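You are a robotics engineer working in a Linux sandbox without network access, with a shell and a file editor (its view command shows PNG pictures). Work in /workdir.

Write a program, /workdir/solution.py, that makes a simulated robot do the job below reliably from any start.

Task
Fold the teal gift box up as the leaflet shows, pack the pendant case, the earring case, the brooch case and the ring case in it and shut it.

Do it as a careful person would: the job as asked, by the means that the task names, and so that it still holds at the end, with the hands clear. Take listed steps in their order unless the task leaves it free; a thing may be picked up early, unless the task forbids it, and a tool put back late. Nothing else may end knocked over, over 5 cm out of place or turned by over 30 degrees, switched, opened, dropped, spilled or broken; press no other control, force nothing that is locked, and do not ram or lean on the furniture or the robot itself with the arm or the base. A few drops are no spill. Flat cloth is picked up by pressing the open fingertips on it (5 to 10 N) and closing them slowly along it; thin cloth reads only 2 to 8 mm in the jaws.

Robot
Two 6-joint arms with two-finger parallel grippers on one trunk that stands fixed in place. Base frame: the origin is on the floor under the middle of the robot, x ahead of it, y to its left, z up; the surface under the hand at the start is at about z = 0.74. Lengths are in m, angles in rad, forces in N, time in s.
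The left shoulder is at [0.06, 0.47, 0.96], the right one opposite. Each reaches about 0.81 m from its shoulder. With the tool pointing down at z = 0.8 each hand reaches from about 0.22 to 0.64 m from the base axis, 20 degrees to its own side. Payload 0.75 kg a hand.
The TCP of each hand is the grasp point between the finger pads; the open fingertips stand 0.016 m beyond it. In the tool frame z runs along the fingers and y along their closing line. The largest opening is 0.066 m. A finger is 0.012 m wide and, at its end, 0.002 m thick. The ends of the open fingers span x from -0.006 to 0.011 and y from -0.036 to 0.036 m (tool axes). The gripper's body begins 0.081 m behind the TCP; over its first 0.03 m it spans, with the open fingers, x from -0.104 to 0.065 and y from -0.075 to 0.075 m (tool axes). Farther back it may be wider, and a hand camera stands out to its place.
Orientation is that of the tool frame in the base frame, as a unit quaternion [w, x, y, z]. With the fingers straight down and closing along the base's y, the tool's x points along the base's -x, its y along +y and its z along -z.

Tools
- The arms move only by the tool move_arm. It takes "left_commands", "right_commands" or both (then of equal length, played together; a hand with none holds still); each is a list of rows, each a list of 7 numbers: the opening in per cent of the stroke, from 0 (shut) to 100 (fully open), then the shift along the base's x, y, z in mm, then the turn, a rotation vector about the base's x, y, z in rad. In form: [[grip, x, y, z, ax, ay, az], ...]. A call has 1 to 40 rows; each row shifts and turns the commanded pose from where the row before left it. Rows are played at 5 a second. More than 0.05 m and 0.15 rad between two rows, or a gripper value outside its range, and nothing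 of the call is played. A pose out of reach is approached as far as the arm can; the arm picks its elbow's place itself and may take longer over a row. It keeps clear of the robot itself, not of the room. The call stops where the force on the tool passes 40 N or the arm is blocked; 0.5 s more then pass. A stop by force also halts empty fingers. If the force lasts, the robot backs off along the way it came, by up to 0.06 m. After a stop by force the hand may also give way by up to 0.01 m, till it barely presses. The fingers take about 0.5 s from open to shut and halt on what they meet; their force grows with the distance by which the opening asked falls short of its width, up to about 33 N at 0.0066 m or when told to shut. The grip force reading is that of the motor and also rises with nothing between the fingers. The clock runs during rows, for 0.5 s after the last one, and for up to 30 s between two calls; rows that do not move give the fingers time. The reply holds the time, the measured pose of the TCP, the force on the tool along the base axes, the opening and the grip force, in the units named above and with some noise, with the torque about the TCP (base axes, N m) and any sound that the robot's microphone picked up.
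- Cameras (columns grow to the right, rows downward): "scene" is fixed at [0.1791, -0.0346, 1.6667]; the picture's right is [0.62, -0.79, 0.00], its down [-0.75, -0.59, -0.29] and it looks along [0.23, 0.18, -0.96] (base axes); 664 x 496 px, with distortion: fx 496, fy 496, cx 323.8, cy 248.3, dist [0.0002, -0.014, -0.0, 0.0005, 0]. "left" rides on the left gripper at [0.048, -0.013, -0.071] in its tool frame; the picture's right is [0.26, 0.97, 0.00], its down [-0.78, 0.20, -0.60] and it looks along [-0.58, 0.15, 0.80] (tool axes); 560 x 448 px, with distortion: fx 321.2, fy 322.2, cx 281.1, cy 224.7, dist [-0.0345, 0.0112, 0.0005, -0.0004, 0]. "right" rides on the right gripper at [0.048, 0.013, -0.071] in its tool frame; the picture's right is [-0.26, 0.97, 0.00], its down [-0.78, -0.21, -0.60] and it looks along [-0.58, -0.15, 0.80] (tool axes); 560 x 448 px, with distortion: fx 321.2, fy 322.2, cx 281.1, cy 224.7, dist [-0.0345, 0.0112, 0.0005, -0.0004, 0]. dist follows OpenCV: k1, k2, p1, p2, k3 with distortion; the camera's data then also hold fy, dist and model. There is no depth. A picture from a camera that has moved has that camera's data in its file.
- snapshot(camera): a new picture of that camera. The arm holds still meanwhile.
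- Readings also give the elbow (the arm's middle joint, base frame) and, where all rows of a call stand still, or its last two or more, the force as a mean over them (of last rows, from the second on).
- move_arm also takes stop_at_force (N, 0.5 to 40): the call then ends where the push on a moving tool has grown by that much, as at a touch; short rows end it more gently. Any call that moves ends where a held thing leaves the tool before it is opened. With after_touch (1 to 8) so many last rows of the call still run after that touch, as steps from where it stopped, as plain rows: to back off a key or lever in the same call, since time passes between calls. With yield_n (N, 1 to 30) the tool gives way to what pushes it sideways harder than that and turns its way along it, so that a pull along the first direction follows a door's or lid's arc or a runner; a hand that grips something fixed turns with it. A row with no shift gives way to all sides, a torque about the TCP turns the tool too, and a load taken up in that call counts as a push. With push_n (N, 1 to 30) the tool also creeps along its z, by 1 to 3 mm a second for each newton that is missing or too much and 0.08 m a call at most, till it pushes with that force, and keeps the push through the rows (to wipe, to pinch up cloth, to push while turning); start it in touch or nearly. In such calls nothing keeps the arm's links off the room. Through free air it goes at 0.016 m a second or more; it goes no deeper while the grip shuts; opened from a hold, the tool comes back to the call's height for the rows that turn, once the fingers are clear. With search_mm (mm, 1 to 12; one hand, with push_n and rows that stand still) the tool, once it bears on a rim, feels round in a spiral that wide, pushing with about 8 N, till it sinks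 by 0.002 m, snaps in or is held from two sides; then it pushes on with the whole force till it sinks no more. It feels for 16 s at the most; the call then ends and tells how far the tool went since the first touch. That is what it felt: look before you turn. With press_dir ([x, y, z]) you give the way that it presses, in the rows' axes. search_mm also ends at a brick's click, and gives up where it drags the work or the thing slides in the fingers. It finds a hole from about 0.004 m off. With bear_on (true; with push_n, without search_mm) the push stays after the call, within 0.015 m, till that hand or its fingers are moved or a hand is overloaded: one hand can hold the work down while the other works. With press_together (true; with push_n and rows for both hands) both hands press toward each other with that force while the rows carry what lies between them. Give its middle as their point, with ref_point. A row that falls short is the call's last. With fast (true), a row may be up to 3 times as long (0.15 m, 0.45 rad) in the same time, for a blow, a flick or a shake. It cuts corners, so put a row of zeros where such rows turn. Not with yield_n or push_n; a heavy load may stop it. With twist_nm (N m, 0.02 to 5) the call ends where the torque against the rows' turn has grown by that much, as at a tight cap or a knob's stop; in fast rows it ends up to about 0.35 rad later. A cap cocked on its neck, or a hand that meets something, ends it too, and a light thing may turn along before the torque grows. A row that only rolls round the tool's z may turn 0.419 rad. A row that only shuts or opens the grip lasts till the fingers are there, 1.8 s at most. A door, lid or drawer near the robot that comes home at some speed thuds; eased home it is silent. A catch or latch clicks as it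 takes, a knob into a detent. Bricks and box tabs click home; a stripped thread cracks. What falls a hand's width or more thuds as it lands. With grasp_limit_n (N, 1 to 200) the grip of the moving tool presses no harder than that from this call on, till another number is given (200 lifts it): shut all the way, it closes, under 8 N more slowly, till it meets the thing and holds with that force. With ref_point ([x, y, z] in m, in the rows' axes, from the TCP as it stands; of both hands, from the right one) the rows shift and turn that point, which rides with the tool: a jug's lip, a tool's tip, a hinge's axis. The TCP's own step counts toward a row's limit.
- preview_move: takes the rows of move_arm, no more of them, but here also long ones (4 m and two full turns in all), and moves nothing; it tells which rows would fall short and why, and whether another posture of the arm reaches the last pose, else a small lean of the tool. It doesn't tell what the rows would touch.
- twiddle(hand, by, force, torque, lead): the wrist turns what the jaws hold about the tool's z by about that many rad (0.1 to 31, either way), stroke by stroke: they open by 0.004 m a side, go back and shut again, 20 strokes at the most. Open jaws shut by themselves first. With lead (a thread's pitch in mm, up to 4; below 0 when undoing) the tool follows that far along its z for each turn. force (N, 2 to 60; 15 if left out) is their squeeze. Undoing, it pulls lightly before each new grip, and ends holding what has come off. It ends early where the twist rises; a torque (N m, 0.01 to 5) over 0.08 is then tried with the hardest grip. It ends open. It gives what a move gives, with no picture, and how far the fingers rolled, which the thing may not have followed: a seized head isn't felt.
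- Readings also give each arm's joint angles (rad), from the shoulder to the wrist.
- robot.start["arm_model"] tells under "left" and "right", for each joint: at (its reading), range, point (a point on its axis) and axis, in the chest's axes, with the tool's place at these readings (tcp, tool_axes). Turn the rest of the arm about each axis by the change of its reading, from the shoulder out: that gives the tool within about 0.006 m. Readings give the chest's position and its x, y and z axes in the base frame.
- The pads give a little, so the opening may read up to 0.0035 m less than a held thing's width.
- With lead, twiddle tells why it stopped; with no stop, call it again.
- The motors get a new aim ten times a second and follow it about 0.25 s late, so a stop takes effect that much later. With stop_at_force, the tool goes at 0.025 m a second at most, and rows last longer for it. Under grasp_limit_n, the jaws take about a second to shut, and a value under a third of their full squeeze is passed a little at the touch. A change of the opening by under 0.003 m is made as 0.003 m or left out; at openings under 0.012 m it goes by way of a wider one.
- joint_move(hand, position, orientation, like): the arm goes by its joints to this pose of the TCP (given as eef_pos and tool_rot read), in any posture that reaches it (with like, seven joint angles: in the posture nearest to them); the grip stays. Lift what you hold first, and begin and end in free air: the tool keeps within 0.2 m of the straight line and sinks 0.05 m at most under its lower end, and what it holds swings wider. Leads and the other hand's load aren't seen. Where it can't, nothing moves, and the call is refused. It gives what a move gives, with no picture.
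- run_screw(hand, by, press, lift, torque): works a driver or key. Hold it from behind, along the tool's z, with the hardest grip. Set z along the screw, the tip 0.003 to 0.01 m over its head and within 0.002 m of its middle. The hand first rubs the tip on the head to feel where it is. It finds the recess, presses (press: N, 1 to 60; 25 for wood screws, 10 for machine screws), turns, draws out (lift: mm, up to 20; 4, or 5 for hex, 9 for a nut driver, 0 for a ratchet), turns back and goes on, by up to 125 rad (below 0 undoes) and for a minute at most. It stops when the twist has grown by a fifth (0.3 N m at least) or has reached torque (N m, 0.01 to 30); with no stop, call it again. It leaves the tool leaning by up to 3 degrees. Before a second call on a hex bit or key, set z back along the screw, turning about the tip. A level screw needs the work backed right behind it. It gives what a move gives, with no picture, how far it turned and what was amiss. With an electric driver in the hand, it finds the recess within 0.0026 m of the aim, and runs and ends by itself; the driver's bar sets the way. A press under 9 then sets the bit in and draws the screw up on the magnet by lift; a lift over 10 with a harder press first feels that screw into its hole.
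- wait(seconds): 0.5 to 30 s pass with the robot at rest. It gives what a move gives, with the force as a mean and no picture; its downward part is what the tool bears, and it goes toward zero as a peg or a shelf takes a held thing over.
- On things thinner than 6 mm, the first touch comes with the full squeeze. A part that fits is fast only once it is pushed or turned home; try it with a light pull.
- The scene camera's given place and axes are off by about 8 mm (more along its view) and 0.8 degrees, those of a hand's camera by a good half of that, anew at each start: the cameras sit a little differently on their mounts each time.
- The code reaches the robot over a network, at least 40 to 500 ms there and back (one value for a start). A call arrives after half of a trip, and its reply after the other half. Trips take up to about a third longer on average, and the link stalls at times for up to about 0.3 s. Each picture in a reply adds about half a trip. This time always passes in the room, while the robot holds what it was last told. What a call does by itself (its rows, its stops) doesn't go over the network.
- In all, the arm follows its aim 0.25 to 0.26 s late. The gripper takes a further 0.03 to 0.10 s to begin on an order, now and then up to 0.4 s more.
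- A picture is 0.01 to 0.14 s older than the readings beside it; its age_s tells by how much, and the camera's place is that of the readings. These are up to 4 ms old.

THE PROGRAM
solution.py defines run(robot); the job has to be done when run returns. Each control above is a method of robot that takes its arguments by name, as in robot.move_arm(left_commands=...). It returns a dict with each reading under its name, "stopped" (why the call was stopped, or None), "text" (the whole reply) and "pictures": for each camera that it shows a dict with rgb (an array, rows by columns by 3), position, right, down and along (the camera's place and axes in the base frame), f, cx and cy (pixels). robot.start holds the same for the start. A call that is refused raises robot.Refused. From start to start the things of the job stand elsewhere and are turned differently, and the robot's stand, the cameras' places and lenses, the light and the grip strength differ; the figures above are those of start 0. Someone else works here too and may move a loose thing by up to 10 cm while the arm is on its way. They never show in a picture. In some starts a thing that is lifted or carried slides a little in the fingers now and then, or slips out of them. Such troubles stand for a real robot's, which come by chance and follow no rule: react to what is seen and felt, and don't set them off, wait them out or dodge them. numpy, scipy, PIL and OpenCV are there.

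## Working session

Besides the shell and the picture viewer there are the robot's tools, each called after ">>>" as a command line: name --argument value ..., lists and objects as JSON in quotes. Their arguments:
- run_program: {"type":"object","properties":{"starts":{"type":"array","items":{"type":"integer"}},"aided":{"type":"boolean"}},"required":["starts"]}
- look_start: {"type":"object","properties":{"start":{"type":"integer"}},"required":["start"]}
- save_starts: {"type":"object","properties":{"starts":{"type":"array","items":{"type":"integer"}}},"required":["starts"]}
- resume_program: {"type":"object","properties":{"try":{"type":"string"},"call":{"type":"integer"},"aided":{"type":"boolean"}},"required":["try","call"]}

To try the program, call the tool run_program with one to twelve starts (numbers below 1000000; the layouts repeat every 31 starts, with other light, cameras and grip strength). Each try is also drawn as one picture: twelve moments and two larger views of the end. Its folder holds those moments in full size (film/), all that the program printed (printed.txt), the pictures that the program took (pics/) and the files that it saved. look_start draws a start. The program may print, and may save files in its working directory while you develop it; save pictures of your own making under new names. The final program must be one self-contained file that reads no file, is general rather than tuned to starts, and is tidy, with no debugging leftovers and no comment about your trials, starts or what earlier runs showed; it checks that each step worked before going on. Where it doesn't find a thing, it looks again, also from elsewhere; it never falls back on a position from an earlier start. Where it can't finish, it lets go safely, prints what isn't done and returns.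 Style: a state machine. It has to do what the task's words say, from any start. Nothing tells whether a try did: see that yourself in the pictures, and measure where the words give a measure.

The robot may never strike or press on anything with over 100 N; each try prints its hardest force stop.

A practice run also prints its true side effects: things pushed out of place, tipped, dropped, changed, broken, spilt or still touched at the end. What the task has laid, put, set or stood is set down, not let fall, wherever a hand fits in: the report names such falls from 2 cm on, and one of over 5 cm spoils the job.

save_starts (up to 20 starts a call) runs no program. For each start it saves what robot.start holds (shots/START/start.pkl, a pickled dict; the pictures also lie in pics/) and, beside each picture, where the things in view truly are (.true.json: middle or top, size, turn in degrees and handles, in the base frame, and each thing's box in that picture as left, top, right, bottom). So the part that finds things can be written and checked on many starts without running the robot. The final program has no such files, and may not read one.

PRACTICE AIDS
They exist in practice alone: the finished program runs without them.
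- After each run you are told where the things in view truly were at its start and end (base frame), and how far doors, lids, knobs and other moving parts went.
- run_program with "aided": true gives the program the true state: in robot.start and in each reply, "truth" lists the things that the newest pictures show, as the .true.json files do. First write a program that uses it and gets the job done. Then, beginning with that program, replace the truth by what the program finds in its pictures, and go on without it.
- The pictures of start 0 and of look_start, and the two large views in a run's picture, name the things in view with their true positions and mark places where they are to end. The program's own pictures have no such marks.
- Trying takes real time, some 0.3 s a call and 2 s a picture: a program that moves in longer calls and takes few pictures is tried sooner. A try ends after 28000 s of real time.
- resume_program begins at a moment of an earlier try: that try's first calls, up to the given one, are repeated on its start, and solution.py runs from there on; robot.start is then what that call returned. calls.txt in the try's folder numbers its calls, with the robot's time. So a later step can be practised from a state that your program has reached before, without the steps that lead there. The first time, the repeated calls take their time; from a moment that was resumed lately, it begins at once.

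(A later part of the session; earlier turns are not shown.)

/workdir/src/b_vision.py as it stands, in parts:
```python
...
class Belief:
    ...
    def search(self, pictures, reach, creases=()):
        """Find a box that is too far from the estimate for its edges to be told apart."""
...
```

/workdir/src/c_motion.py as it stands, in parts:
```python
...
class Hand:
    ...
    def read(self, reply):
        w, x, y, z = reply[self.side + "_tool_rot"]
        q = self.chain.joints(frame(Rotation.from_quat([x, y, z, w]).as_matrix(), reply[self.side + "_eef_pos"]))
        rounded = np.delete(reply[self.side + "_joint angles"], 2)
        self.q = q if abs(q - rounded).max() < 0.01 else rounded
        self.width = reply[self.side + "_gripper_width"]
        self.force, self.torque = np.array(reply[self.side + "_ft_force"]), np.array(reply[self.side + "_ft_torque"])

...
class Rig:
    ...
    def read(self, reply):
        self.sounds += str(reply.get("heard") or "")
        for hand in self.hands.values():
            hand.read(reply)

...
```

```bash
cd /workdir; cat ed.py; sed -n '/^class Solid/,/^def borne_by/p' src/a_geom.py | head -120
```

```text
def rep(path, old, new, count=1):
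    s = open('/workdir/src/' + path).read()
    assert old in s, (path, old)
    assert count != 1 or s.count(old) == 1, ('multiple', path, old)
    open('/workdir/src/' + path, 'w').write(s.replace(old, new))
def between(path, a, b, new):
    s = open('/workdir/src/' + path).read()
    i = s.index(a); j = s.index(b, i) if b else len(s)
    open('/workdir/src/' + path, 'w').write(s[:i] + new + s[j:])
class Solid:
    """A convex slab of the blank as half-spaces, with points along its edges."""

    def __init__(self, panel, part, hole=False):
        self.panel = panel
        self.corners = np.array([corner[:2] for corner in part]) * MM
        ahead = np.roll(self.corners, -1, axis=0) - self.corners
        out = unit(np.c_[ahead[:, 1], -ahead[:, 0], np.zeros(len(part))])
        self.normals = np.r_[[EZ, -EZ], out]
        self.offsets = np.r_[CARD + hole * 1e-4, 0.0, (out[:, :2] * self.corners).sum(axis=1)]
        self.teal = np.array([not hole] * 2 + [len(corner) > 2 for corner in part])
        self.vertices = np.array([(*corner, z) for z in (0, CARD) for corner in self.corners])
        points, tangents = [], []
        for start, step in zip(self.corners, ahead):
            length = np.linalg.norm(step)
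            count = int((length - 3 * MM) / (4 * MM))
            for share in 0.5 + (np.arange(count) - (count - 1) / 2) * 4 * MM / length:
                for z in (CARD,) if hole else (0.0, CARD):
                    points.append((*(start + share * step), z))
                    tangents.append((*(step / length), 0.0))
        self.points, self.tangents = np.reshape(points, (-1, 3)), np.reshape(tangents, (-1, 3))
        spans = zip(self.corners.min(axis=0), self.corners.max(axis=0))
        grid = np.array([(*spot, 0) for spot in product(*(np.arange(low, high, 9 * MM)[1:] for low, high in spans))])
        grid = grid.reshape(-1, 3)
        within = grid[(grid @ self.normals.T <= self.offsets).all(axis=1)]
        self.cloud = np.r_[within, self.points[::4], self.vertices[:len(part)]] + CARD / 2 * EZ


SOLIDS = ([Solid(name, part) for name, panel in PANELS.items() for part in panel.parts]
          + [Solid("floor", part, hole=True) for part in PANELS["floor"].holes])
OUTLINE_ENDS = np.cumsum([len(solid.corners) for solid in SOLIDS])[:-1]


def cast(frames, origin, rays, solids=SOLIDS):
    """For each ray: the depth of the first hit on the blank, and whether that spot is teal."""
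    depth, teal = np.full(len(rays), np.inf), np.zeros(len(rays), bool)
    for solid in solids:
        pose = frames[solid.panel]
        normals = solid.normals @ pose[:3, :3].T
        slope = rays @ normals.T
        reach = (solid.offsets + normals @ (pose[:3, 3] - origin)) / np.where(abs(slope) < 1e-9, 1e-9, slope)
        entry = np.where(slope <= -1e-9, reach, -np.inf)
        first = entry.max(axis=1)
        hit = (first < np.where(slope > -1e-9, reach, np.inf).min(axis=1)) & (first > 0) & (first < depth)
        depth[hit], teal[hit] = first[hit], solid.teal[entry[hit].argmax(axis=1)]
    return depth, teal


# ---------------------------------------------------------------- the cases
# A case's frame: origin under its middle, x along its length.

CASES = {"pendant case": np.array([27, 20]) * MM, "earring case": np.array([23, 18]) * MM,
         "brooch case": np.array([25, 18]) * MM, "ring case": np.array([18, 18]) * MM}       # half sizes
CASE_FOOT, CASE_TOP = 3.5 * MM, 20.5 * MM  # over the table, on the tray as on the floor of the box
INSIDE = np.array([75, 54]) * MM           # half the space that the shut lid's wings and flap leave free
INSIDE_MIDDLE = np.array([0, 1.6]) * MM


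def case_points(name, pose):
    """Points all over the top and the foot of a case that has this frame."""
    shares = np.linspace(-1, 1, 9)
    return carry(pose, [(*(CASES[name] * (x, y)), z) for x, y, z in product(shares, shares, (CASE_FOOT, CASE_TOP))])


def lies_inside(name, pose):
    """Whether a case with this frame in the box frame is within the box's free space."""
    return (abs(case_points(name, pose)[:, :2] - INSIDE_MIDDLE) < INSIDE).all()
```

```bash
cd /workdir; W=190 ./L 264 445 080_start21 | grep -v "^ *[0-9]* look . ok.*[0-9] |" | sed 's/ y-[0-9]* t0//' | cut -c1-165 | head -120
```

```text
264 look l ok 172/200 0.96 B 413 124 y-116.7 in 40 fr 33 ['in 36(17,0) fr 36(44,0)'] | fr 30 top 12 in 46 Ls 83 Rs 80 LF 86 RF 86 
264 PLAN 1s fold the inner wall down left 0.18 [0.03, 0.559, 0.524, 1.0] [([95, -4, 41], [0.0, 0.175, 0.0, 1.0]), ([70, -56, 62], [0.785, -0.524, 3.142])] 
273 f [33, 14, 40] r [93 1 26] miss [0.1 1.5 1.2] F [ 0 -1 3] w 23.2 | fr 30 top 12 in 46 Ls 83 Rs 80 LF 86 RF 86
274 grip 18 r [94 2 24] miss [ 1.6 1.7 -1.4] F [ 4 -1 4] w 2.2 | fr 30 top 12 in 46 Ls 83 Rs 79 LF 86 RF 86
275 f [33, 14, 40] r [94 2 23] miss [ 1.7 2. -1.6] F [ 6 -1 16] w 2.2 | fr 30 top 12 in 46 Ls 83 Rs 79 LF 86 RF 86
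278 h [88, 22, 50] l [-29 -59 45] miss [ 1.4 -3.8 -5.5] F [ 0 -5 3] w 48.2 | fr 64 top 13 in 53 Ls 83 Rs 80 LF 86 RF 86
280 h [88, 55, 122] l [-30 -66 11] miss [-0.3 -2.4 -3.4] F [ 1 -4 2] w 11.8 | fr 73 top 10 in 36 Ls 81 Rs 79 LF 86 RF 86
281 grip l [-30 -64 11] miss [ 0.1 -0.9 -3. ] F [0 0 4] w 6.2 | fr 83 top 4 in 24 Ls 81 Rs 78 LF 88 RF 88
283 grip 200 r [91 3 23] miss [ 0.4 1.4 -1.9] F [4 0 0] w 23.2 | fr 83 top 4 in 24 Ls 81 Rs 79 LF 88 RF 88
 ! 286 move_arm stopped in row 2 (right hand): the force on the tool passed its limit 
291 f [88, 55, 122] r [ 63 -51 42] miss [ 0.8 1.5 -5.1] F [ 3 2 18] w 0.0 | T 423 145 743 y-113 t1 fr 86 top 2 in 23 Ls 81 Rs 79 LF 88 RF 88
292 bear 24.0 r [ 63 -51 42] miss [ 0.5 1.7 -5.1] F [ 1 3 23] w 0.0 | T 423 145 743 y-113 t1 fr 86 top 2 in 23 Ls 81 Rs 80 LF 88 RF 88
293 grip l [-50 -62 10] miss [-19.8 1.5 -4.2] F [-2 1 0] w 13.4 | T 425 140 744 y-116 t1 fr 70 top 11 in 37 Ls 81 Rs 80 LF 85 RF 85
294 grip l [-50 -62 10] miss [-19.9 1.5 -4.4] F [-2 -2 0] w 4.7 | T 422 144 743 y-113 t1 fr 85 top 4 in 22 Ls 79 Rs 80 LF 88 RF 88
295 grip l [-49 -62 10] miss [-18.6 1.8 -4.2] F [-1 0 -1] w 13.0 | T 425 139 744 y-116 t1 fr 70 top 10 in 37 Ls 79 Rs 80 LF 84 RF 85
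296 grip l [-49 -62 10] miss [-18.9 1.4 -4.4] F [-2 0 1] w 4.8 | T 422 144 743 y-114 t1 fr 83 top 3 in 24 Ls 78 Rs 80 LF 88 RF 88
297 bear 27 r [ 63 -51 42] miss [ 0.5 0.8 -5.2] F [ 1 3 26] w 0.0 | T 422 144 743 y-114 t1 fr 83 top 3 in 24 Ls 78 Rs 80 LF 88 RF 88
298 grip l [-48 -61 11] miss [-18.3 2.2 -3.9] F [-1 1 0] w 13.1 | T 425 139 744 y-117 t2 fr 70 top 10 in 37 Ls 78 Rs 81 LF 86 RF 85
299 grip l [-49 -62 11] miss [-18.5 1.7 -3.7] F [-3 0 1] w 4.0 | T 422 144 743 y-114 t1 fr 84 top 2 in 23 Ls 78 Rs 80 LF 88 RF 88
300 grip l [-48 -62 11] miss [-18.2 1.4 -3.9] F [-2 0 1] w 13.3 | T 424 139 744 y-117 t2 fr 70 top 11 in 37 Ls 78 Rs 81 LF 86 RF 86
301 grip l [-48 -62 11] miss [-18.4 1.7 -3.9] F [-1 0 1] w 4.2 | T 422 143 743 y-114 t1 fr 84 top 2 in 24 Ls 77 Rs 80 LF 88 RF 88
302 bear 30 r [ 63 -53 42] miss [ 0.5 -0.3 -5.3] F [ 3 4 29] w 0.1 | T 422 143 743 y-114 t1 fr 84 top 2 in 24 Ls 77 Rs 80 LF 88 RF 88
303 grip l [-48 -62 10] miss [-18.5 1.4 -4.1] F [-2 0 0] w 13.4 | T 424 139 744 y-117 t2 fr 70 top 10 in 37 Ls 77 Rs 81 LF 86 RF 86
304 grip l [-49 -62 10] miss [-18.6 1.2 -4.1] F [-2 0 1] w 4.8 | T 422 143 743 y-115 t1 fr 82 top 4 in 25 Ls 77 Rs 80 LF 87 RF 88
305 grip l [-49 -62 10] miss [-18.6 1.6 -4.3] F [0 2 0] w 13.1 | T 424 139 744 y-117 t2 fr 71 top 10 in 37 Ls 77 Rs 81 LF 86 RF 85
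306 grip l [-49 -62 10] miss [-18.6 1.7 -4.2] F [-1 -2 3] w 3.7 | T 422 143 743 y-115 t1 fr 84 top 2 in 23 Ls 76 Rs 80 LF 88 RF 88
307 grip l [-49 -62 10] miss [-18.6 1.4 -4.3] F [-1 0 0] w 13.0 | T 424 139 744 y-117 t2 fr 71 top 10 in 37 Ls 76 Rs 80 LF 86 RF 86
308 grip l [-49 -62 10] miss [-18.7 1.5 -4.2] F [-1 0 1] w 3.4 | T 422 143 743 y-115 t1 fr 84 top 2 in 23 Ls 76 Rs 80 LF 88 RF 88
315 f [33, 14, 40] r [91 2 26] miss [-1.1 2.5 1.3] F [-1 1 1] w 23.0 | T 422 143 743 y-113 t1 fr 84 top 2 in 23 Ls 76 Rs 79 LF 88 RF 88
316 grip 18 r [92 2 25] miss [-0.7 2.5 -0.3] F [2 0 0] w 0.0 | T 422 143 743 y-113 t1 fr 84 top 2 in 23 Ls 76 Rs 79 LF 88 RF 88
316 TROUBLE the fingers missed the wall
320 grip 200 l [-49 -64 10] miss [-1.5 -1.1 -0.6] F [ 0 1 -2] w 29.2 | fr 52 top 9 in 37 Ls 76 Rs 79 LF 87 RF 87
323 grip 200 r [97 2 12] miss [ 5.1 -0.4 -12.6] F [-1 0 -2] w 23.0 | fr 49 top 9 in 38 Ls 76 Rs 79 LF 84 RF 87
328 look s FAIL 24/122 0.90 B 408 123 y-116.2 | fr 49 top 9 in 38 Ls 76 Rs 79 LF 84 RF 87 OFF [('Ls', 84, '76'), ('fr', 90, '49'), ('top', 58, '9'), ('in', 122, '38'
330 look l FAIL 110/239 0.84 B 408 123 y-116.2 fr 90 in 122 ['fr 90(2,0) in 78(1,8)', 'fr 57(18,29) in 24(2,5)', 'fr 57(18,29) in 24(2,5)'] | fr 49 top 9 in 38 Ls 76
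332 look r ok 214/255 0.96 B 438 145 y-116.9 fr 52 in 132 ['fr 90(2,0) in 120(2,0)', 'fr 90(3,0) in 126(15,0)', 'fr 51(12,25) in 132(0,0)'] | fr 49 top 9 in 38 Ls 76
332 PLAN 1s fold the inner wall down left 0.09 [0.015, 0.559, 0.524, 1.0] [([95, -4, 41], [0.0, 0.175, 0.0, 1.0]), ([72, -58, 61], [0.96, -0.524, 3.142])] 
340 f [52, 66, 132] r [93 2 22] miss [ 0.7 1.7 -3.3] F [ 0 -1 1] w 23.9 | fr 49 top 9 in 38 Ls 76 Rs 79 LF 84 RF 87
341 grip 18 r [95 1 18] miss [ 2.2 1.4 -7.2] F [12 -1 0] w 2.2 | fr 48 top 9 in 38 Ls 76 Rs 80 LF 84 RF 87
342 f [52, 66, 132] r [94 2 17] miss [ 1.6 1.9 -7.5] F [-5 1 19] w 2.2 | fr 48 top 9 in 38 Ls 76 Rs 81 LF 84 RF 87
344 look l FAIL 15/15 0.93 B 438 144 y-116.8 | fr 50 top 12 in 47 Ls 76 Rs 80 LF 84 RF 87 OFF [('top', 63, '12'), ('in', 134, '47')]
 ! 346 move_arm stopped in row 9 (left hand): the force on the tool passed its limit a
348 h [88, 22, 142] l [ -29 -107 10] miss [-0.1 -0.3 0.1] F [-2 4 -3] w 48.0 | T 455 121 743 y-120 t1 fr 35 top 13 in 51 Ls 76 Rs 81 LF 84 RF 87
348 TROUBLE the left hand was stopped: stopped in row 9 (left hand): the force on the tool passed its limit at 47 N (the readings are from after the stop); the comma
352 grip 200 l [ -29 -106 12] miss [-0.6 0.5 2.2] F [0 3 0] w 65.6 | fr 44 top 13 in 49 Ls 76 Rs 82 LF 84 RF 87
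355 grip 200 r [96 22 18] miss [-0.7 0.5 -2. ] F [-1 1 -1] w 23.2 | fr 42 top 12 in 49 Ls 76 Rs 82 LF 84 RF 87
360 look s FAIL 36/169 0.73 B 437 140 y-116.7 | fr 42 top 12 in 49 Ls 76 Rs 82? LF 84 RF 87 OFF [('fr', 52, '42'), ('top', 63, '12'), ('in', 134, '49')]
362 look l ok 134/134 0.93 B 457 122 y-119.9 fr 42 in 44 ['fr 78(2,5) in 72(2,20)', 'fr 42(26,16) in 42(6,23)'] | fr 42 top 12 in 49 Ls 76 Rs 82? LF 84 RF 87 
362 PLAN 0s stand the left side upright left 0.39 [0.0, 0.0, 1.0] [] 
365 f [82] l [-92 -1 25] miss [-0.3 -0.6 4.1] F [-1 2 2] w 41.0 | Ls 76
366 grip 18.0 l [-90 -1 23] miss [ 1.4 -1. 2.9] F [ 1 -2 6] w 2.2 | Ls 89
368 grip 200 l [-90 -2 22] miss [ 1.2 -1.6 1.8] F [ 0 -3 1] w 40.1 | Ls 83
371 look l ok 183/197 0.98 B 459 122 y-119.8 Ls 83 ['Ls 84(27,0)'] | Ls 83 
371 PLAN 1s fold the inner wall down left 0.07 [0.0, 0.559, 0.524, 1.0] [([96, 4, 41], [0.0, 0.175, 0.0, -1.0]), ([74, -59, 57], [0.785, -0.524, 4.712])] 
379 f [42, 16, 44] r [95 -1 26] miss [ 1.3 -1.3 1.3] F [1 0 2] w 24.0 | fr 42 top 12 in 49 Ls 83? Rs 82 LF 85 RF 87
380 grip 18 r [94 -1 24] miss [ 1.2 -1.5 -0.3] F [3 0 3] w 2.2 | fr 42 top 12 in 49 Ls 83? Rs 79 LF 85 RF 87
381 f [42, 16, 44] r [95 -1 24] miss [ 1.2 -1.1 -0.4] F [ 8 -1 16] w 2.2 | fr 42 top 12 in 49 Ls 83? Rs 79 LF 85 RF 87
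384 h [88, 22, 50] l [ -1 -58 49] miss [-0.5 -2.2 -1. ] F [ 0 -5 3] w 47.9 | fr 80 top 18 in 67 Ls 82 Rs 80 LF 88 RF 87
386 h [88, 55, 122] l [ 2 -56 23] miss [1.9 7.3 8.8] F [3 5 9] w 32.2 | fr 82 top 6 in 122 Ls 88 Rs 88 LF 89 RF 89
387 grip l [ 2 -57 23] miss [2.1 7. 8.6] F [2 7 7] w 32.0 | fr 82 top 5 in 123 Ls 88 Rs 88 LF 89 RF 89
388 grip l [ 1 -65 14] miss [ 0.5 -1.4 -0.8] F [ 1 -1 2] w 37.1 | fr 66 top 10 in 70 Ls 83 Rs 81 LF 87 RF 87
389 grip l [ 1 -67 13] miss [ 0.7 -3.4 -1.2] F [ 0 -2 12] w 13.6 | fr 76 top 4 in 45 Ls 83 Rs 79 LF 87 RF 87
390 grip l [ 0 -67 13] miss [ 0.2 -3.8 -1.8] F [0 1 2] w 19.1 | fr 72 top 10 in 51 Ls 83 Rs 79 LF 87 RF 87
391 grip l [ 0 -68 13] miss [ 0.2 -4.1 -1.9] F [ 0 -6 8] w 14.3 | fr 75 top 7 in 45 Ls 83 Rs 79 LF 87 RF 87
392 grip l [ 0 -68 12] miss [ 0.1 -4.5 -2.4] F [ 1 -3 3] w 19.3 | fr 71 top 10 in 53 Ls 83 Rs 79 LF 87 RF 87
393 grip l [ 0 -69 12] miss [-0. -5.5 -2.7] F [-1 -6 9] w 14.6 | fr 72 top 8 in 47 Ls 83 Rs 79 LF 87 RF 87
394 grip l [ 0 -69 12] miss [ 0.2 -5.1 -2.6] F [-1 -1 2] w 19.9 | fr 70 top 10 in 55 Ls 83 Rs 79 LF 87 RF 87
395 grip l [ 0 -69 12] miss [ 0. -5.1 -2.5] F [ 0 -2 12] w 14.4 | fr 73 top 7 in 47 Ls 83 Rs 79 LF 87 RF 87
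396 grip l [ 0 -68 12] miss [-0.2 -4.8 -2.7] F [ 0 -3 3] w 19.7 | fr 70 top 10 in 54 Ls 83 Rs 79 LF 87 RF 87
397 f [42, 18, 42] l [ -10 -142 81] miss [ 2.8 -1.4 2. ] F [ 0 4 -3] w 48.2 | fr 34 top 9 in 56 Ls 83? Rs 79 LF 87 RF 87
399 grip 200 r [89 0 23] miss [ 1.1 -1.1 -1.9] F [6 1 0] w 23.2 | fr 34 top 9 in 56 Ls 83? Rs 80 LF 86 RF 87
403 look l ok 328/335 0.96 B 459 118 y-119.7 fr 32 in 47 ['fr 27(18,38) in 57(0,9)'] | fr 34 top 9 in 56 Ls 83 Rs 80 LF 86 RF 87 OFF [('top', 19, '9'), ('in', 47, '5
403 PLAN 6s fold the inner wall down right 0.15 [-0.03, 0.559, -0.262, 1.0] [([-91, 29, 41], [0.025, 0.0, 0.0, 1.0]), ([-80, -61, 56], [0.96, -2.094, 4.712])] 4 [413
405 PLAN 6s fold the inner wall down right 0.15 [-0.03, 0.559, -0.262, 1.0] [([-91, 29, 41], [0.025, 0.0, 0.0, 1.0]), ([-80, -61, 56], [0.96, -2.094, 4.712])] 4 [413
408 f [32, 20, 47] l [-91 -1 25] miss [-1.9 -0.7 4.2] F [0 1 3] w 35.0 | fr 34 top 9 in 56 Ls 83 Rs 80? LF 86 RF 87
409 grip 15 l [-90 -3 21] miss [-0.9 -2.7 0.2] F [ 1 -2 4] w 2.2 | fr 34 top 9 in 56 Ls 90 Rs 80? LF 87 RF 87
411 grip 200 l [ -5 -54 27] miss [-2. -0.6 4.3] F [ 1 3 -2] w 30.1 | fr 35 top 9 in 56 Ls 83 Rs 80? LF 86 RF 87
414 PLAN 1s fold the inner wall down right 0.21 [-0.03, 0.559, -0.262, 1.0] [([-92, 29, 41], [0.025, 0.0, 0.0, 1.0]), ([-80, -61, 56], [0.96, -2.094, 4.712])] 
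422 f [33, 18, 49] l [-94 24 26] miss [-2.1 -0.9 0.4] F [-1 -1 2] w 20.6 | fr 35 top 9 in 56 Ls 83 Rs 80? LF 86 RF 87?
423 grip 18 l [-93 25 24] miss [-1.2 0. -1. ] F [ 0 -1 3] w 1.9 | fr 35 top 9 in 56 Ls 89 Rs 80? LF 86 RF 87?
424 f [33, 18, 49] l [-93 25 24] miss [-1.5 0.2 -1.1] F [ 1 1 16] w 2.2 | fr 35 top 9 in 56 Ls 89 Rs 80? LF 86 RF 87?
427 h [88, 22, 55] r [ 27 -53 62] miss [-2.6 2.5 15.9] F [13 -7 20] w 47.4 | fr 80 top 13 in 70 Ls 90 Rs 80 LF 89 RF 87
 ! 428 move_arm stopped in row 13 (right hand): the force on the tool passed its limit
430 h [88, 55, 122] r [ 25 -45 60] miss [-0.5 -1. 0.1] F [ 3 -2 3] w 39.8 | fr 90 top 15 in 70 Ls 90 Rs 80 LF 90 RF 91
430 TROUBLE the right hand was stopped: stopped in row 13 (right hand): the force on the tool passed its limit at 40 N (the readings are from after the stop); the co
434 grip 200 r [ 23 -46 65] miss [-1.2 -0.4 4. ] F [ 3 -2 1] w 66.0 | fr 73 top 14 in 70 Ls 90 Rs 80 LF 88 RF 87
437 grip 200 l [-91 29 25] miss [-1.3 0.8 0.6] F [ 1 2 -1] w 21.1 | fr 51 top 12 in 70 Ls 83 Rs 80 LF 87 RF 87
444 look r ok 168/224 0.97 B 423 76 y-89.4 fr 49 in 75 ['fr 51(18,0) in 63(2,0)', 'fr 51(17,0) in 66(2,0)'] | fr 51 top 12 in 70 Ls 83 Rs 80 LF 87? RF 87 OFF [('top'
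444 PLAN 1s fold the inner wall down right 0.12 [-0.03, 0.559, -0.262, 1.0] [([-31, 49, 19], [0.384, 3.665, 4.712]), ([-80, -64, 56], [0.96, -1.833, 4.712])] 
444 GIVE UP it did not work to fold the inner wall down
END 451 {'fold the inner wall down': 5} ['the fingers missed the wall', 'the left hand was stopped: stopped in row 9 (left hand): the force on the tool passed its li
```

```bash
cd /workdir; cat > t64.py <<'E'
import sys,re,glob
for d in sorted(glob.glob('runs/%s_start*'%sys.argv[1])):
    L=open(d+'/log.txt').read().split('\n'); plan=None
    for i,l in enumerate(L):
        if 'PLAN' in l: plan=l
        if re.search(r' h \[88, 22, \d+\]',l):
            look=[x for x in L[:i] if ' look ' in x][-1]
            m=re.search(r'B (\S+) (\S+) y(\S+)',look); t=re.search(r'T (\S+) (\S+) \S+ y(\S+)',look)
            err=[round(float(a)-float(b)) for a,b in zip(m.groups(),t.groups())] if t else None
            f0=[x for x in L[:i] if re.search(r' f \[\d+, -?\d+, \d+\]',x)][-1]
            g=lambda x:' '.join(re.search(r'miss (\[.*?\])',x).group(1).split())+' '+' '.join(re.findall(r'(?:fr|top|in) (-?\d+)',x))
            nxt=[x for x in L[i+1:i+60] if '!' not in x or 'click' in x]
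            j=next((k for k,x in enumerate(nxt) if 'choose' in x or 'TROUBLE' in x),len(nxt))
            ok=sum(x.count('click') for x in nxt[:j])
            grips=[re.search(r' w (\S+)',x).group(1) for x in nxt[:j] if ' grip  ' in x]
            print(d[5:].replace('_start','/'),l.split()[0],re.search(r'down (\w)\w+ \S+ \[(.*?)\]',plan).groups(),'bel',re.search(r'f (\[.*?\])',f0).group(1),'true',' '.join(re.findall(r'(?:fr|top|in) (-?\d+)',look.split('|')[1])[:3]),err,'\n      ',g(l),'|',g(nxt[0]) if 'miss' in nxt[0] else '',grips[:3],len(grips),'clicks',ok)
E
python3 t64.py 080 | sed "s/'//g; s/0.559, //"; python3 t64.py 077 | sed "s/'//g; s/0.559, //"
```

```text
080/11 275 (r, -0.03, 0.0, -1.0) bel [30, 14, 47] true 31 11 48 [6, -2, 0] 
       [ 0.9 -2.9 -7. ] 69 11 59 | [-2. -3.7 -8.1] 73 11 39 [4.3] 1 clicks 0
080/11 320 (r, -0.03, 0.0, -1.0) bel [49, 79, 119] true 30 12 44 [2, -4, -1] 
       [-0.6 0.1 0.2] 34 12 44 |  [] 0 clicks 0
080/11 347 (r, -0.03, -0.262, 1.0) bel [34, 17, 37] true 34 12 44 [4, -4, 0] 
       [-1.9 -2.5 -7.1] 91 19 64 | [-2.4 2.8 3.1] 91 48 123 [9.0, 13.6, 8.4] 6 clicks 2
080/16 313 (l, 0.03, 0.524, 1.0) bel [21, 19, 44] true 20 14 51 [-2, -6, 0] 
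       [-2.3 -9. -4.7] 36 16 57 | [1.2 4.5 6. ] 54 21 37 [13.3, 21.1, 18.0] 23 clicks 0
080/16 378 (l, 0.03, 0.524, 1.0) bel [33, 14, 39] true 32 14 41 [0, -2, 0] 
       [ 2.5 -4.6 -5.4] 71 22 78 | [ 1.3 -5.9 -4.9] 72 12 38 [4.1] 1 clicks 0
080/16 443 (l, 0.03, 0.524, 1.0) bel [42, 37, 139] true 37 11 43 [-3, 0, 0] 
       [ 0.1 -0.4 0.2] 38 11 42 |  [] 0 clicks 0
080/16 485 (l, 0.03, 0.262, 1.0) bel [3, 26, 68] true 35 12 45 [0, -6, 0] 
       [ 2.8 -2.9 -2.4] 92 21 80 | [4.1 3.4 5.1] 90 43 116 [9.9, 13.6, 8.5] 6 clicks 2
080/19 325 (r, -0.03, -0.524, 1.0) bel [32, 13, 48] true 32 11 48 [-2, -3, 0] 
       [ 4.1 -2.2 -11.8] 63 12 59 | [ 3.8 -2.1 -8.9] 76 6 39 [9.5, 13.6, 7.6] 15 clicks 0
080/19 398 (r, -0.03, -0.524, -1.0) bel [40, 12, 32] true 38 6 38 [-4, -3, 0] 
       [ 3. -2. -8.3] 90 15 71 | [-2.4 3.1 9.9] 90 43 123 [9.0, 13.9, 8.5] 6 clicks 2
080/20 288 (l, 0.03, 0.524, 1.0) bel [34, 15, 39] true 31 12 47 [3, 3, 0] 
       [-1.5 -3.3 -4.9] 67 13 52 | [ 0.6 -4.9 -5.2] 75 9 36 [5.6] 1 clicks 0
080/20 338 (l, 0.0, 0.524, 1.0) bel [31, 19, 38] true 33 11 47 [2, -3, 0] 
       [-2.3 9.2 13.8] 91 13 54 | [0.1 0.1 0.5] 99 25 43 [] 0 clicks 0
080/20 368 (l, 0.0, 0.524, 1.0) bel [54, 18, 41] true 56 16 43 [9, 5, 0] 
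       [-1.1 -0.1 -0.7] 87 18 60 | [-1.3 16.1 28.9] 94 15 83 [34.4, 39.2, 34.4] 10 clicks 0
080/20 408 (r, -0.03, -0.262, 1.0) bel [55, 27, 62] true 56 23 71 [5, -2, 0] 
       [ 6.7 -2.8 -12.1] 83 28 85 | [ 6.1 1.3 -9.5] 91 43 126 [13.2, 17.6, 8.8] 8 clicks 2
080/21 278 (l, 0.03, 0.524, 1.0) bel [33, 14, 40] true 30 12 46 [0, 3, 0] 
       [ 1.4 -3.8 -5.5] 64 13 53 | [-0.3 -2.4 -3.4] 73 10 36 [6.2, 13.4, 4.7] 15 clicks 0
080/21 348 (l, 0.015, 0.524, 1.0) bel [52, 66, 132] true 50 12 47 [2, 1, 0] 
       [-0.1 -0.3 0.1] 35 13 51 |  [] 0 clicks 0
080/21 384 (l, 0.0, 0.524, 1.0) bel [42, 16, 44] true 42 12 49 [1, 0, -1] 
       [-0.5 -2.2 -1. ] 80 18 67 | [1.9 7.3 8.8] 82 6 122 [32.0, 37.1, 13.6] 10 clicks 0
080/21 427 (r, -0.03, -0.262, 1.0) bel [33, 18, 49] true 35 9 56 [1, 0, -1] 
       [-2.6 2.5 15.9] 80 13 70 | [-0.5 -1. 0.1] 90 15 70 [] 0 clicks 0
080/23 265 (l, 0.03, 0.524, 1.0) bel [29, 21, 38] true 30 13 46 [-2, 4, 1] 
       [-1.3 -3.8 -4.4] 68 14 52 | [-2. -5.1 -6.3] 74 10 37 [5.4, 11.4, 4.8] 15 clicks 0
080/23 423 (r, -0.03, 0.0, -1.0) bel [20, 17, 49] true 20 11 55 [3, -11, 1] 
       [ 1.1 -4.7 -8.9] 62 12 65 | [ 1.7 -4.2 -8.5] 70 12 56 [19.2, 24.6, 17.7] 5 clicks 0
080/25 302 (r, -0.03, -0.262, -1.0) bel [32, 20, 37] true 33 13 44 [0, -3, 0] 
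       [ 4.4 -3.9 -6.8] 78 23 72 | [ 5.5 -0.3 -9. ] 91 41 128 [10.3, 15.8, 8.6] 10 clicks 2
080/27 283 (l, 0.03, 0.524, 1.0) bel [29, 21, 38] true 31 12 46 [-13, 2, 1] 
       [ 0.3 -3. -3.6] 76 20 74 | [2.8 2.6 4.8] 91 50 123 [7.8, 13.3, 8.2] 8 clicks 2
080/29 286 (r, -0.03, -0.262, 1.0) bel [34, 13, 42] true 32 12 46 [0, -1, 0] 
       [ 4.8 -2.8 -7.4] 78 22 76 | [ 4.2 -4.2 -10. ] 76 9 36 [4.8, 12.2, 4.2] 15 clicks 0
080/29 401 (l, 0.03, 0.262, -1.0) bel [34, 18, 41] true 38 5 49 [-1, -2, 0] 
       [-5.6 1.6 -2.4] 81 3 68 | [-9.7 -4.1 -8.3] 80 2 34 [8.2] 1 clicks 0
080/29 436 (r, -0.03, -0.262, -1.0) bel [47, 19, 40] true 48 7 54 [1, -9, 0] 
       [ 0.7 2.2 -5.2] 88 12 72 | [ 0.7 -0.2 -0.5] 91 52 122 [8.0, 13.4, 8.4] 8 clicks 2
077/10 345 (r, -0.015, -0.262, -1.0) bel [36, 16, 30] true 36 12 35 [2, 2, 0] 
       [-0.5 -2.6 -2.1] 92 12 50 | [-2.8 17.7 32.2] 93 12 82 [24.0, 29.2, 26.0] 10 clicks 0
077/10 378 (l, 0.015, 0.262, -1.0) bel [41, 16, 39] true 42 8 48 [9, -4, -1] 
       [-1.1 -1.6 -2.5] 92 14 61 | [ 0.4 -0.3 0.4] 103 13 65 [] 0 clicks 0
077/11 341 (r, -0.03, -0.262, 1.0) bel [36, 11, 41] true 35 16 35 [3, -1, 0] 
       [-1.2 -4.3 -2.7] 91 22 47 | [-3.1 16.5 32.6] 93 23 72 [22.0, 26.7, 21.7] 10 clicks 0
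077/11 373 (l, 0.03, 0.262, -1.0) bel [54, 20, 74] true 53 25 70 [3, -1, -1] 
       [2.8 2.7 7.5] 94 24 67 | [1. 0.6 1.2] 90 25 66 [] 0 clicks 0
077/11 401 (r, -0.03, -0.262, 1.0) bel [53, 37, 57] true 55 25 67 [4, -1, 0] 
       [-2.7 -1.6 -4. ] 88 26 69 | [-3.9 15.2 28.5] 93 22 78 [35.7, 40.6, 35.3] 10 clicks 0
077/11 434 (l, 0.03, 0.0, -1.0) bel [43, 26, 49] true 43 20 59 [8, -15, -1] 
       [-1.2 -1.3 -3.3] 43 24 63 | [ 0. 0.1 -2.8] 43 14 110 [31.6, 36.9, 27.6] 10 clicks 0
077/13 412 (l, 0.015, 0.524, 1.0) bel [43, 17, 27] true 41 12 37 [2, -4, 0] 
       [-1. -0.7 -0.3] 93 16 49 | [ 0.4 20.9 33.2] 96 11 79 [29.0, 34.4, 30.1] 19 clicks 0
077/13 486 (l, 0.015, 0.524, 1.0) bel [50, 18, 52] true 55 16 49 [6, -7, -1] 
       [ 3.3 -3. 1. ] 94 16 52 | [ 4.2 16.7 33.4] 97 11 78 [30.8, 35.6, 29.3] 10 clicks 0
077/13 518 (r, -0.03, -0.524, 1.0) bel [42, 18, 36] true 44 12 43 [5, -8, 0] 
       [ 3.1 3.7 -2.5] 88 17 63 | [-5.4 -1.3 13.4] 91 42 124 [8.8, 13.5, 8.5] 6 clicks 2
077/16 413 (r, -0.03, -0.262, 1.0) bel [37, 19, 36] true 34 47 7 [-1, -5, 0] 
       [-4.5 -0. 9.6] 58 79 9 | [-8.8 10. 30.7] 71 99 6 [0.0, 11.2, 0.0] 15 clicks 0
077/16 473 (l, 0.03, 0.0, -1.0) bel [42, 25, 44] true 42 58 8 [2, -2, 0] 
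       [ 0.3 -2. -3.6] 76 75 10 | [0.6 6.4 2.1] 88 99 58 [20.4, 26.2, 18.4] 8 clicks 2
077/17 401 (l, 0.0, 0.524, 1.0) bel [36, 16, 39] true 37 17 35 [-9, -21, 0] 
       [-1.5 -1.2 -1.7] 91 25 47 | [0.2 0.1 0.3] 98 26 59 [] 0 clicks 0
077/17 441 (l, 0.03, 0.524, 1.0) bel [55, 17, 32] true 55 16 35 [-1, -5, 0] 
       [-0.4 -0.2 -1.6] 91 24 46 | [0.4 0.9 1.9] 102 25 56 [] 0 clicks 0
077/17 480 (r, -0.03, -0.524, 1.0) bel [60, 9, 39] true 58 16 35 [2, 4, 0] 
       [ 2.3 -2.7 -3.9] 92 23 49 | [-7.7 13.4 30.2] 92 13 91 [23.0, 28.3, 11.5] 10 clicks 2
077/19 427 (r, -0.03, -0.524, -1.0) bel [36, 25, 26] true 35 47 1 [-2, -9, -2] 
       [-0.3 1.4 -4.4] 91 66 4 | [-11.8 9.3 31.9] 91 89 2 [0.0, 12.7, 0.0] 15 clicks 0
077/19 562 (r, -0.03, -0.524, 1.0) bel [50, 31, 34] true 51 57 1 [-2, -7, 0] 
       [ 2.1 0.1 -4.6] 91 68 2 | [ 2.1 0.1 -4.6] 91 68 2 [] 0 clicks 0
077/20 316 (r, -0.03, -0.524, 1.0) bel [38, 14, 35] true 38 14 33 [5, -3, -1] 
       [-1.4 -1.2 -1.5] 91 22 48 | [-13.5 9.4 36.4] 92 30 61 [0.0, 12.4, 0.0] 15 clicks 0
077/20 389 (l, 0.03, 0.0, -1.0) bel [54, 32, 63] true 50 53 34 [7, -11, -2] 
       [ 1.5 -11.7 -2.4] 78 64 38 | [6.8 3.8 5.7] 88 91 69 [17.2, 22.4, 17.6] 9 clicks 0
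077/21 403 (r, 0.0, -0.262, -1.0) bel [37, 16, 36] true 37 14 34 [2, -1, 1] 
       [ 2. -4. -4.7] 91 24 51 | [ 0.2 1.5 -2.8] 91 54 121 [8.2, 13.4, 8.2] 8 clicks 2
077/23 355 (r, -0.03, -0.262, 1.0) bel [35, 16, 31] true 34 17 31 [-5, -1, 0] 
       [-0.3 -2.3 -2.9] 91 26 45 | [-4.5 16. 30.8] 93 17 84 [28.5, 33.6, 30.3] 10 clicks 0
077/23 388 (l, 0.03, 0.0, -1.0) bel [45, 27, 47] true 46 17 58 [-4, 2, 1] 
       [-2.1 -1.1 -1.8] 88 17 64 | [ 0.4 -0.1 0.9] 93 15 70 [] 0 clicks 0
077/23 416 (r, -0.03, -0.262, 1.0) bel [53, 31, 45] true 55 17 58 [-5, 1, 1] 
       [-0.5 -6.3 -3.6] 92 19 61 | [-0.7 0.3 0.7] 91 20 73 [] 0 clicks 0
077/24 350 (r, -0.03, -0.262, -1.0) bel [37, 14, 35] true 37 16 35 [7, -5, 0] 
       [-0.1 -4.2 -3.4] 92 23 48 | [-5.5 13. 35.9] 93 37 54 [0.0, 11.5, 0.0] 15 clicks 0
077/24 421 (l, 0.03, 0.262, -1.0) bel [53, 20, 58] true 53 56 16 [9, -3, -2] 
       [-9.2 -2.5 -2.4] 92 61 22 | [-0.2 8.2 1.5] 88 94 65 [20.5, 26.4, 19.3] 8 clicks 2
```

```bash
cd /workdir; cat src/c_motion.py
```

```text
# ---------------------------------------------------------------- moving and looking

class Trouble(Exception):
    """Something went wrong that the current step cannot put right."""


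class NoWay(Trouble):
    """An arm cannot go where it is wanted; it has not moved."""


def parking(side):
    sign = 1 if side == "left" else -1
    return frame(turn(-sign * 0.3 * EZ) @ DOWN, (0.32, sign * 0.42, TABLE_Z + 0.17))


def tool_pose(point, along, across, at=TIP):
    """The pose that puts the tool's point `at` here, fingers along one direction and closing along another."""
    z = unit(along)
    y = unit(np.asarray(across, float) - z * (z @ across))
    rot = np.c_[np.cross(y, z), y, z]
    return frame(rot, np.asarray(point, float) - rot @ at)


def lean_and_spin(pose):
    """An orientation as a spin about the vertical from DOWN, and then a lean (a rotation vector)."""
    axis = np.cross(-EZ, pose[:3, 2])
    lean = axis / max(np.linalg.norm(axis), 1e-9) * np.arccos(np.clip(-pose[2, 2], -1, 1))
    spun = turn(-lean) @ pose[:3, :3] @ DOWN
    return lean, np.arctan2(spun[1, 0], spun[0, 0])


NO_PUSH = np.zeros(3)
Key = namedtuple("Key", "pose opening push angles", defaults=(NO_PUSH, None))


class Hand:
    """One arm: its readings, and the lead its command needs to overcome the joints' sag and friction."""

    PLAY = np.array([2.5, 10.0, 7.0, 3.0, 5.0, 4.0]) * 1e-3
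    STIFFNESS = np.array([175.0, 320.0, 480.0, 80.0, 200.0, 50.0])

    def __init__(self, side, chain):
        self.side, self.chain = side, chain
        self.q = self.goal = self.command = self.force = self.torque = None
        self.width = self.opening = STROKE
        self.heading, self.push = np.zeros(6), NO_PUSH
        self.trims = np.zeros((2, 6))

    def read(self, reply):
        w, x, y, z = reply[self.side + "_tool_rot"]
        q = self.chain.joints(frame(Rotation.from_quat([x, y, z, w]).as_matrix(), reply[self.side + "_eef_pos"]))
        rounded = np.delete(reply[self.side + "_joint angles"], 2)
        self.q = q if abs(q - rounded).max() < 0.01 else rounded
        self.width = reply[self.side + "_gripper_width"]
        self.force, self.torque = np.array(reply[self.side + "_ft_force"]), np.array(reply[self.side + "_ft_torque"])

    def lead(self):
        tool, axes, points = self.chain.links(self.goal)
        torques = np.cross(axes, carry(tool, TIP) - points) @ self.push
        weight = self.chain.weight_torques(self.goal)[0]
        sag = np.array([0, -3e-3 - 2.8e-3 * weight, -5.5e-3, 0, 0, 0])
        heading = self.heading.copy()
        heading[1] = min(1, heading[1] + max(0, -self.push[2] / 6))      # bearing down, the shoulder never eases off
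        trim = self.trims[0] + (heading + 1) / 2 * (self.trims[1] - self.trims[0])
        friction = self.PLAY + (0, 1.3e-3 * weight, 0, 0, 0, 0)
        return sag + heading * friction + trim + torques / self.STIFFNESS

    def row(self, goal, opening, push=NO_PUSH):
        """The row of move_arm that takes the joints to this goal, the fingertips pushing with this force."""
        self.heading = np.clip(self.heading + (goal - self.goal) / 0.002, -1, 1)
        self.goal, self.opening, self.push, before = goal, opening, push, self.command
        self.command = self.chain.pose(goal + self.lead())
        return np.r_[np.clip(100 * opening / STROKE, 0, 100), (self.command - before)[:3, 3] / MM,
                     rotvec_of(self.command[:3, :3] @ before[:3, :3].T)]

    def learn(self):
        """After a free move: put the miss of each joint down to its friction, and head for the goal."""
        miss = self.goal - self.q
        for way, trim in zip((-1, 1), self.trims):
            trim += np.where(self.heading * way > 0.9, np.clip(miss, -0.012, 0.012), 0)
        self.trims = np.clip(self.trims, -0.025, 0.025)
        self.heading = np.where(abs(miss) > 0.0008, np.sign(miss), self.heading)


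class Rig:
    """Both arms and the cameras. Poses here are true ones, as far as the belief knows the arms' errors."""

    ROW_SHIFT, ROW_TURN = 0.025, 0.095

    def __init__(self, robot):
        self.robot, self.belief, self.room = robot, Belief(), Room()
        self.hands = {side: Hand(side, chain) for side, chain in self.belief.chains.items()}
        self.sounds = ""
        self.holder = self.hold = None         # the hand that bears on the box, and the key with which it does
        self.tried = defaultdict(list)         # for each task, the arms and postures with which it was tried
        self.read(robot.start)

    def read(self, reply):
        self.sounds += str(reply.get("heard") or "")
        for hand in self.hands.values():
            hand.read(reply)

    def pose(self, side):
        return self.belief.tool(side, self.hands[side].q)

    def aim(self, side):
        return self.belief.tool(side, self.hands[side].goal)

    def solve(self, side, pose):
        return self.hands[side].chain.joints(pose, self.belief[side])

    def anchor(self, side):
        """Make the arm's command known, by sending it to where it is."""
        hand = self.hands[side]
        hand.goal, hand.heading, hand.push = hand.q, np.zeros(6), NO_PUSH
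        hand.command = hand.chain.pose(hand.goal + hand.lead())
        x, y, z, w = Rotation.from_matrix(hand.command[:3, :3]).as_quat().tolist()
        try:
            self.read(self.robot.joint_move(hand=side, position=hand.command[:3, 3].tolist(), orientation=[w, x, y, z],
                                            like=np.insert(hand.q, 2, 0).tolist()))
        except self.robot.Refused:             # it touches something, and a stop has left its command where it is
            hand.command = hand.chain.pose(hand.q)

    def play(self, tracks, **options):
        """Play lists of (joints, opening, push), one entry a row. Returns why it was stopped, if it was."""
        tracks = {side: track for side, track in tracks.items() if track}
        length = max(map(len, tracks.values()), default=0)
        if not length:
            return None
        rows = np.reshape([[self.hands[side].row(*track[min(i, len(track) - 1)]) for side, track in tracks.items()]
                           for i in range(length)], (length, len(tracks), 7))
        shifts, turns = (np.linalg.norm(part, axis=2).max(axis=1) for part in (rows[..., 1:4], rows[..., 4:]))
        parts = np.maximum(shifts // 48, turns // 0.145).astype(int) + 1
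        rows[..., 1:] /= parts[:, None, None]
        rows = np.repeat(rows, parts, axis=0)
        for first in range(0, len(rows), 40):
            reply = self.robot.move_arm(**{side + "_commands": rows[first:first + 40, i].tolist()
                                           for i, side in enumerate(tracks)}, **options)
            self.read(reply)
            if reply["stopped"] or "out of reach" in reply["text"]:
                for side in SIDES:
                    if side in tracks or f"({side} hand)" in str(reply["stopped"]):
                        self.anchor(side)
                left = re.search(r"row (\d+) \((\w+) hand\): the held thing left", reply["stopped"] or "")
                if left and left[2] in tracks and tracks[left[2]][-1][1] > 0:        # open fingers only brushed it
                    done = np.searchsorted(np.cumsum(parts), first + int(left[1]), side="right")
                    return self.play({side: track[min(done, len(track) - 1):] for side, track in tracks.items()}, **options)
                return reply["stopped"] or "out of reach"
        return None

    def track(self, side, waypoints, speed=0.12, start=None):
        """Rows along straight lines through poses or keys."""
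        hand, step, rows = self.hands[side], min(0.2 * speed, self.ROW_SHIFT), []
        last = start or Key(self.aim(side), hand.opening, hand.push)
        for waypoint in waypoints:
            key = waypoint if isinstance(waypoint, Key) else Key(waypoint, last.opening)
            distance, angle = gap(last.pose, key.pose)
            count = int(np.ceil(max(distance / step, angle / min(8 * step, self.ROW_TURN), key.opening != last.opening,
                                    np.linalg.norm(key.push - last.push) / 3) - 1e-3))
            for share in np.arange(1, count + 1) / max(count, 1):
                q = self.solve(side, between(last.pose, key.pose, share))
                if not hand.chain.allows(q, 0.0):
                    raise NoWay(f"the {side} hand cannot reach {key.pose[:3, 3].round(3)}")
                rows.append((q, last.opening + share * (key.opening - last.opening),
                             last.push + share * (key.push - last.push)))
            last = key
        return rows

    def move_both(self, waypoints, speed):
        """Take each hand through its waypoints, so that they start and arrive together."""
        tracks = {side: self.track(side, points, speed) for side, points in waypoints.items()}
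        length = max(1, *map(len, tracks.values()))
        for side, track in tracks.items():
            hand = self.hands[side]
            rows = np.array([np.r_[row] for row in [(hand.goal, hand.opening, hand.push)] + track])
            at = np.linspace(0, len(track), length + 1)[1:]
            rows = np.array([np.interp(at, np.arange(len(rows)), column) for column in rows.T]).T
            tracks[side] = [(row[:6], row[6], row[7:]) for row in rows]
        return self.play(tracks)

    def move(self, side, *waypoints, speed=0.12, **options):
        return self.play({side: self.track(side, waypoints, speed)}, **options)

    def glide(self, side, start, end):
        """Joints along a straight line between two poses, the hand spinning the way that its wrist allows."""
        (lean_a, spin_a), (lean_b, spin_b) = lean_and_spin(start), lean_and_spin(end)
        for spin in sorted(wrap(spin_b - spin_a) + np.array([0, -2, 2]) * np.pi, key=abs):
            angle = np.hypot(spin, np.linalg.norm(lean_b - lean_a))
            count = int(max(gap(start, end)[0] / self.ROW_SHIFT, angle / self.ROW_TURN)) + 1
            path = [self.solve(side, frame(turn(lean_a + share * (lean_b - lean_a)) @ turn((spin_a + share * spin) * EZ)
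                                           @ DOWN, start[:3, 3] + share * (end - start)[:3, 3]))
                    for share in np.linspace(0, 1, count + 1)]
            if self.hands[side].chain.allows(np.array(path[1:])) and abs(np.diff(path, axis=0)).max() < 0.6:
                return path[1:]
        return None

    def swivel(self, side, start, end):
        """Joints from one pose to another, each turning evenly and the shoulder lifting the hand where it would sink."""
        first, last = self.solve(side, start), self.solve(side, end)
        floor = min(hand_corners(pose, STROKE)[:, 2].min() for pose in (start, end)) - 0.01
        shares = np.linspace(0, 1, int(np.nan_to_num(abs(last - first).sum()) / 0.12) + 3)[1:, None]
        for lift in (0, 0.15, 0.3, 0.5):
            path = first + shares * (last - first) - lift * np.sin(np.pi * shares) * np.eye(6)[1]
            corners = np.array([hand_corners(self.belief.tool(side, q), STROKE) for q in np.nan_to_num(path)])
            if self.hands[side].chain.allows(path) and corners[..., 2].min() > floor and self.room.hand_fits(corners).all():
                return list(path)
        return None

    def within_reach(self, side, pose):
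        """The pose, drawn toward the shoulder if the arm would be stretched for it."""
        chain = self.hands[side].chain
        out = pose[:3, 3] - chain.HAND * pose[:3, 2] - chain.shoulder
        share = np.sqrt(max(chain.REACH ** 2 - out[2] ** 2, 0.01)) / np.hypot(*out[:2])
        return shifted(pose, min(share - 1, 0) * out * (1, 1, 0))

    def back_off(self, side, distance, opening=None):
        """Take any push off the fingers and draw them back along their own line."""
        pose, opening = self.aim(side), self.hands[side].opening if opening is None else opening
        self.move(side, Key(pose, opening), self.within_reach(side, shifted(pose, -distance * pose[:3, 2])))

    def crossing(self, side, start, end, margin):
        """Two poses over these, so high that the hand passes over all that lies between them."""
        way = np.linspace(start[:3, 3], end[:3, 3], 20)
        card = carry(self.belief.box(), card_points(self.belief.angles()))
        top = max(card[cdist(card[:, :2], way[:, :2]).min(axis=1) < 0.1, 2].max(initial=0),
                  TABLE_Z + max(0.042, self.room.at(self.room.heights, way).max()))
        droop = max(pose[2, 3] - hand_corners(pose, STROKE)[:, 2].min() for pose in (start, end))
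        return [self.within_reach(side, shifted(pose, max(0, top + droop + margin - pose[2, 3]) * EZ))
                for pose in (start, end)]

    def balls(self, side, q, opening):
        """A hand and its forearm as balls."""
        elbow, wrist = self.hands[side].chain.links(q)[2][2:4]
        return np.r_[hand_balls(self.belief.tool(side, q), opening), np.c_[np.linspace(wrist, elbow, 6)[1:], [0.04] * 5]]

    def route(self, side, pose, opening=None, margin=0.025):
        """Rows that rise, cross over, keeping away from the other hand, and come down to a pose."""
        hand, other = self.hands[side], self.hands[OTHER[side]]
        opening = hand.opening if opening is None else opening
        start, end = self.crossing(side, self.aim(side), pose, margin)
        middle, balls = between(start, end, 0.5), self.balls(other.side, other.goal, other.opening)
        away = unit((hand_balls(middle, 0).mean(axis=0) - balls[:-5].mean(axis=0))[:3] * (1, 1, 0)) + 0.4 * EZ
        ways = [[]] + [[self.within_reach(side, shifted(p, out * away)) for p in (start, end)] for out in (0.05, 0.1)]
        found = []
        for stops, leg in [*product(ways, [self.glide]), *product(ways + [[parking(side)]], [self.swivel])]:
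            legs = [leg(side, a, b) for a, b in zip([start] + stops, stops + [end])]
            if None not in legs:
                path = sum(legs, [])
                found.append((min(balls_apart(self.balls(side, q, opening), balls) for q in path), path))
                if found[-1][0] > 0.005:
                    break
        if not found:
            raise NoWay(f"the {side} hand finds no way to {pose[:3, 3].round(3)}")
        return (self.track(side, [start]) + [(q, opening) for q in max(found, key=lambda way: way[0])[1]]
                + self.track(side, [pose], start=Key(end, opening)))

    def travel(self, side, pose, opening=None, **way):
        stopped = self.play({side: self.route(side, pose, opening, **way)})
        if stopped:
            raise Trouble(f"the {side} arm was stopped on its way: {stopped}")

    def settle(self, side, tolerance=0.7 * MM, tries=3):
        """In free air: correct what friction has left between the tool and its aim."""
        hand = self.hands[side]
        for _ in range(tries):
            if gap(self.pose(side), self.aim(side))[0] < tolerance or np.linalg.norm(hand.force) > 12:
                break
            hand.learn()
            self.play({side: [(hand.goal, hand.opening)]})

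    def bear(self, side, force):
        """Of a hand that pushes down: change its push until the force reads as much."""
        hand = self.hands[side]
        for _ in range(2):
            lack = np.clip(force - hand.force[2], -8, 8)
            if not -5 < lack < 3:
                self.move(side, Key(self.aim(side), hand.opening, hand.push - lack * EZ))

    def grip(self, side, opening, **options):
        """Move the fingers alone. Returns the width they come to."""
        hand = self.hands[side]
        self.play({side: [(hand.goal, opening, hand.push)]}, **options)
        return hand.width

    def wait(self, seconds):
        self.read(self.robot.wait(seconds=seconds))

    def picture(self, camera, reply=None):
        reply = reply or self.robot.snapshot(camera=camera)
        return Picture(camera, reply["pictures"][camera], {side: hand.q for side, hand in self.hands.items()},
                       {side: hand.width for side, hand in self.hands.items()})
```

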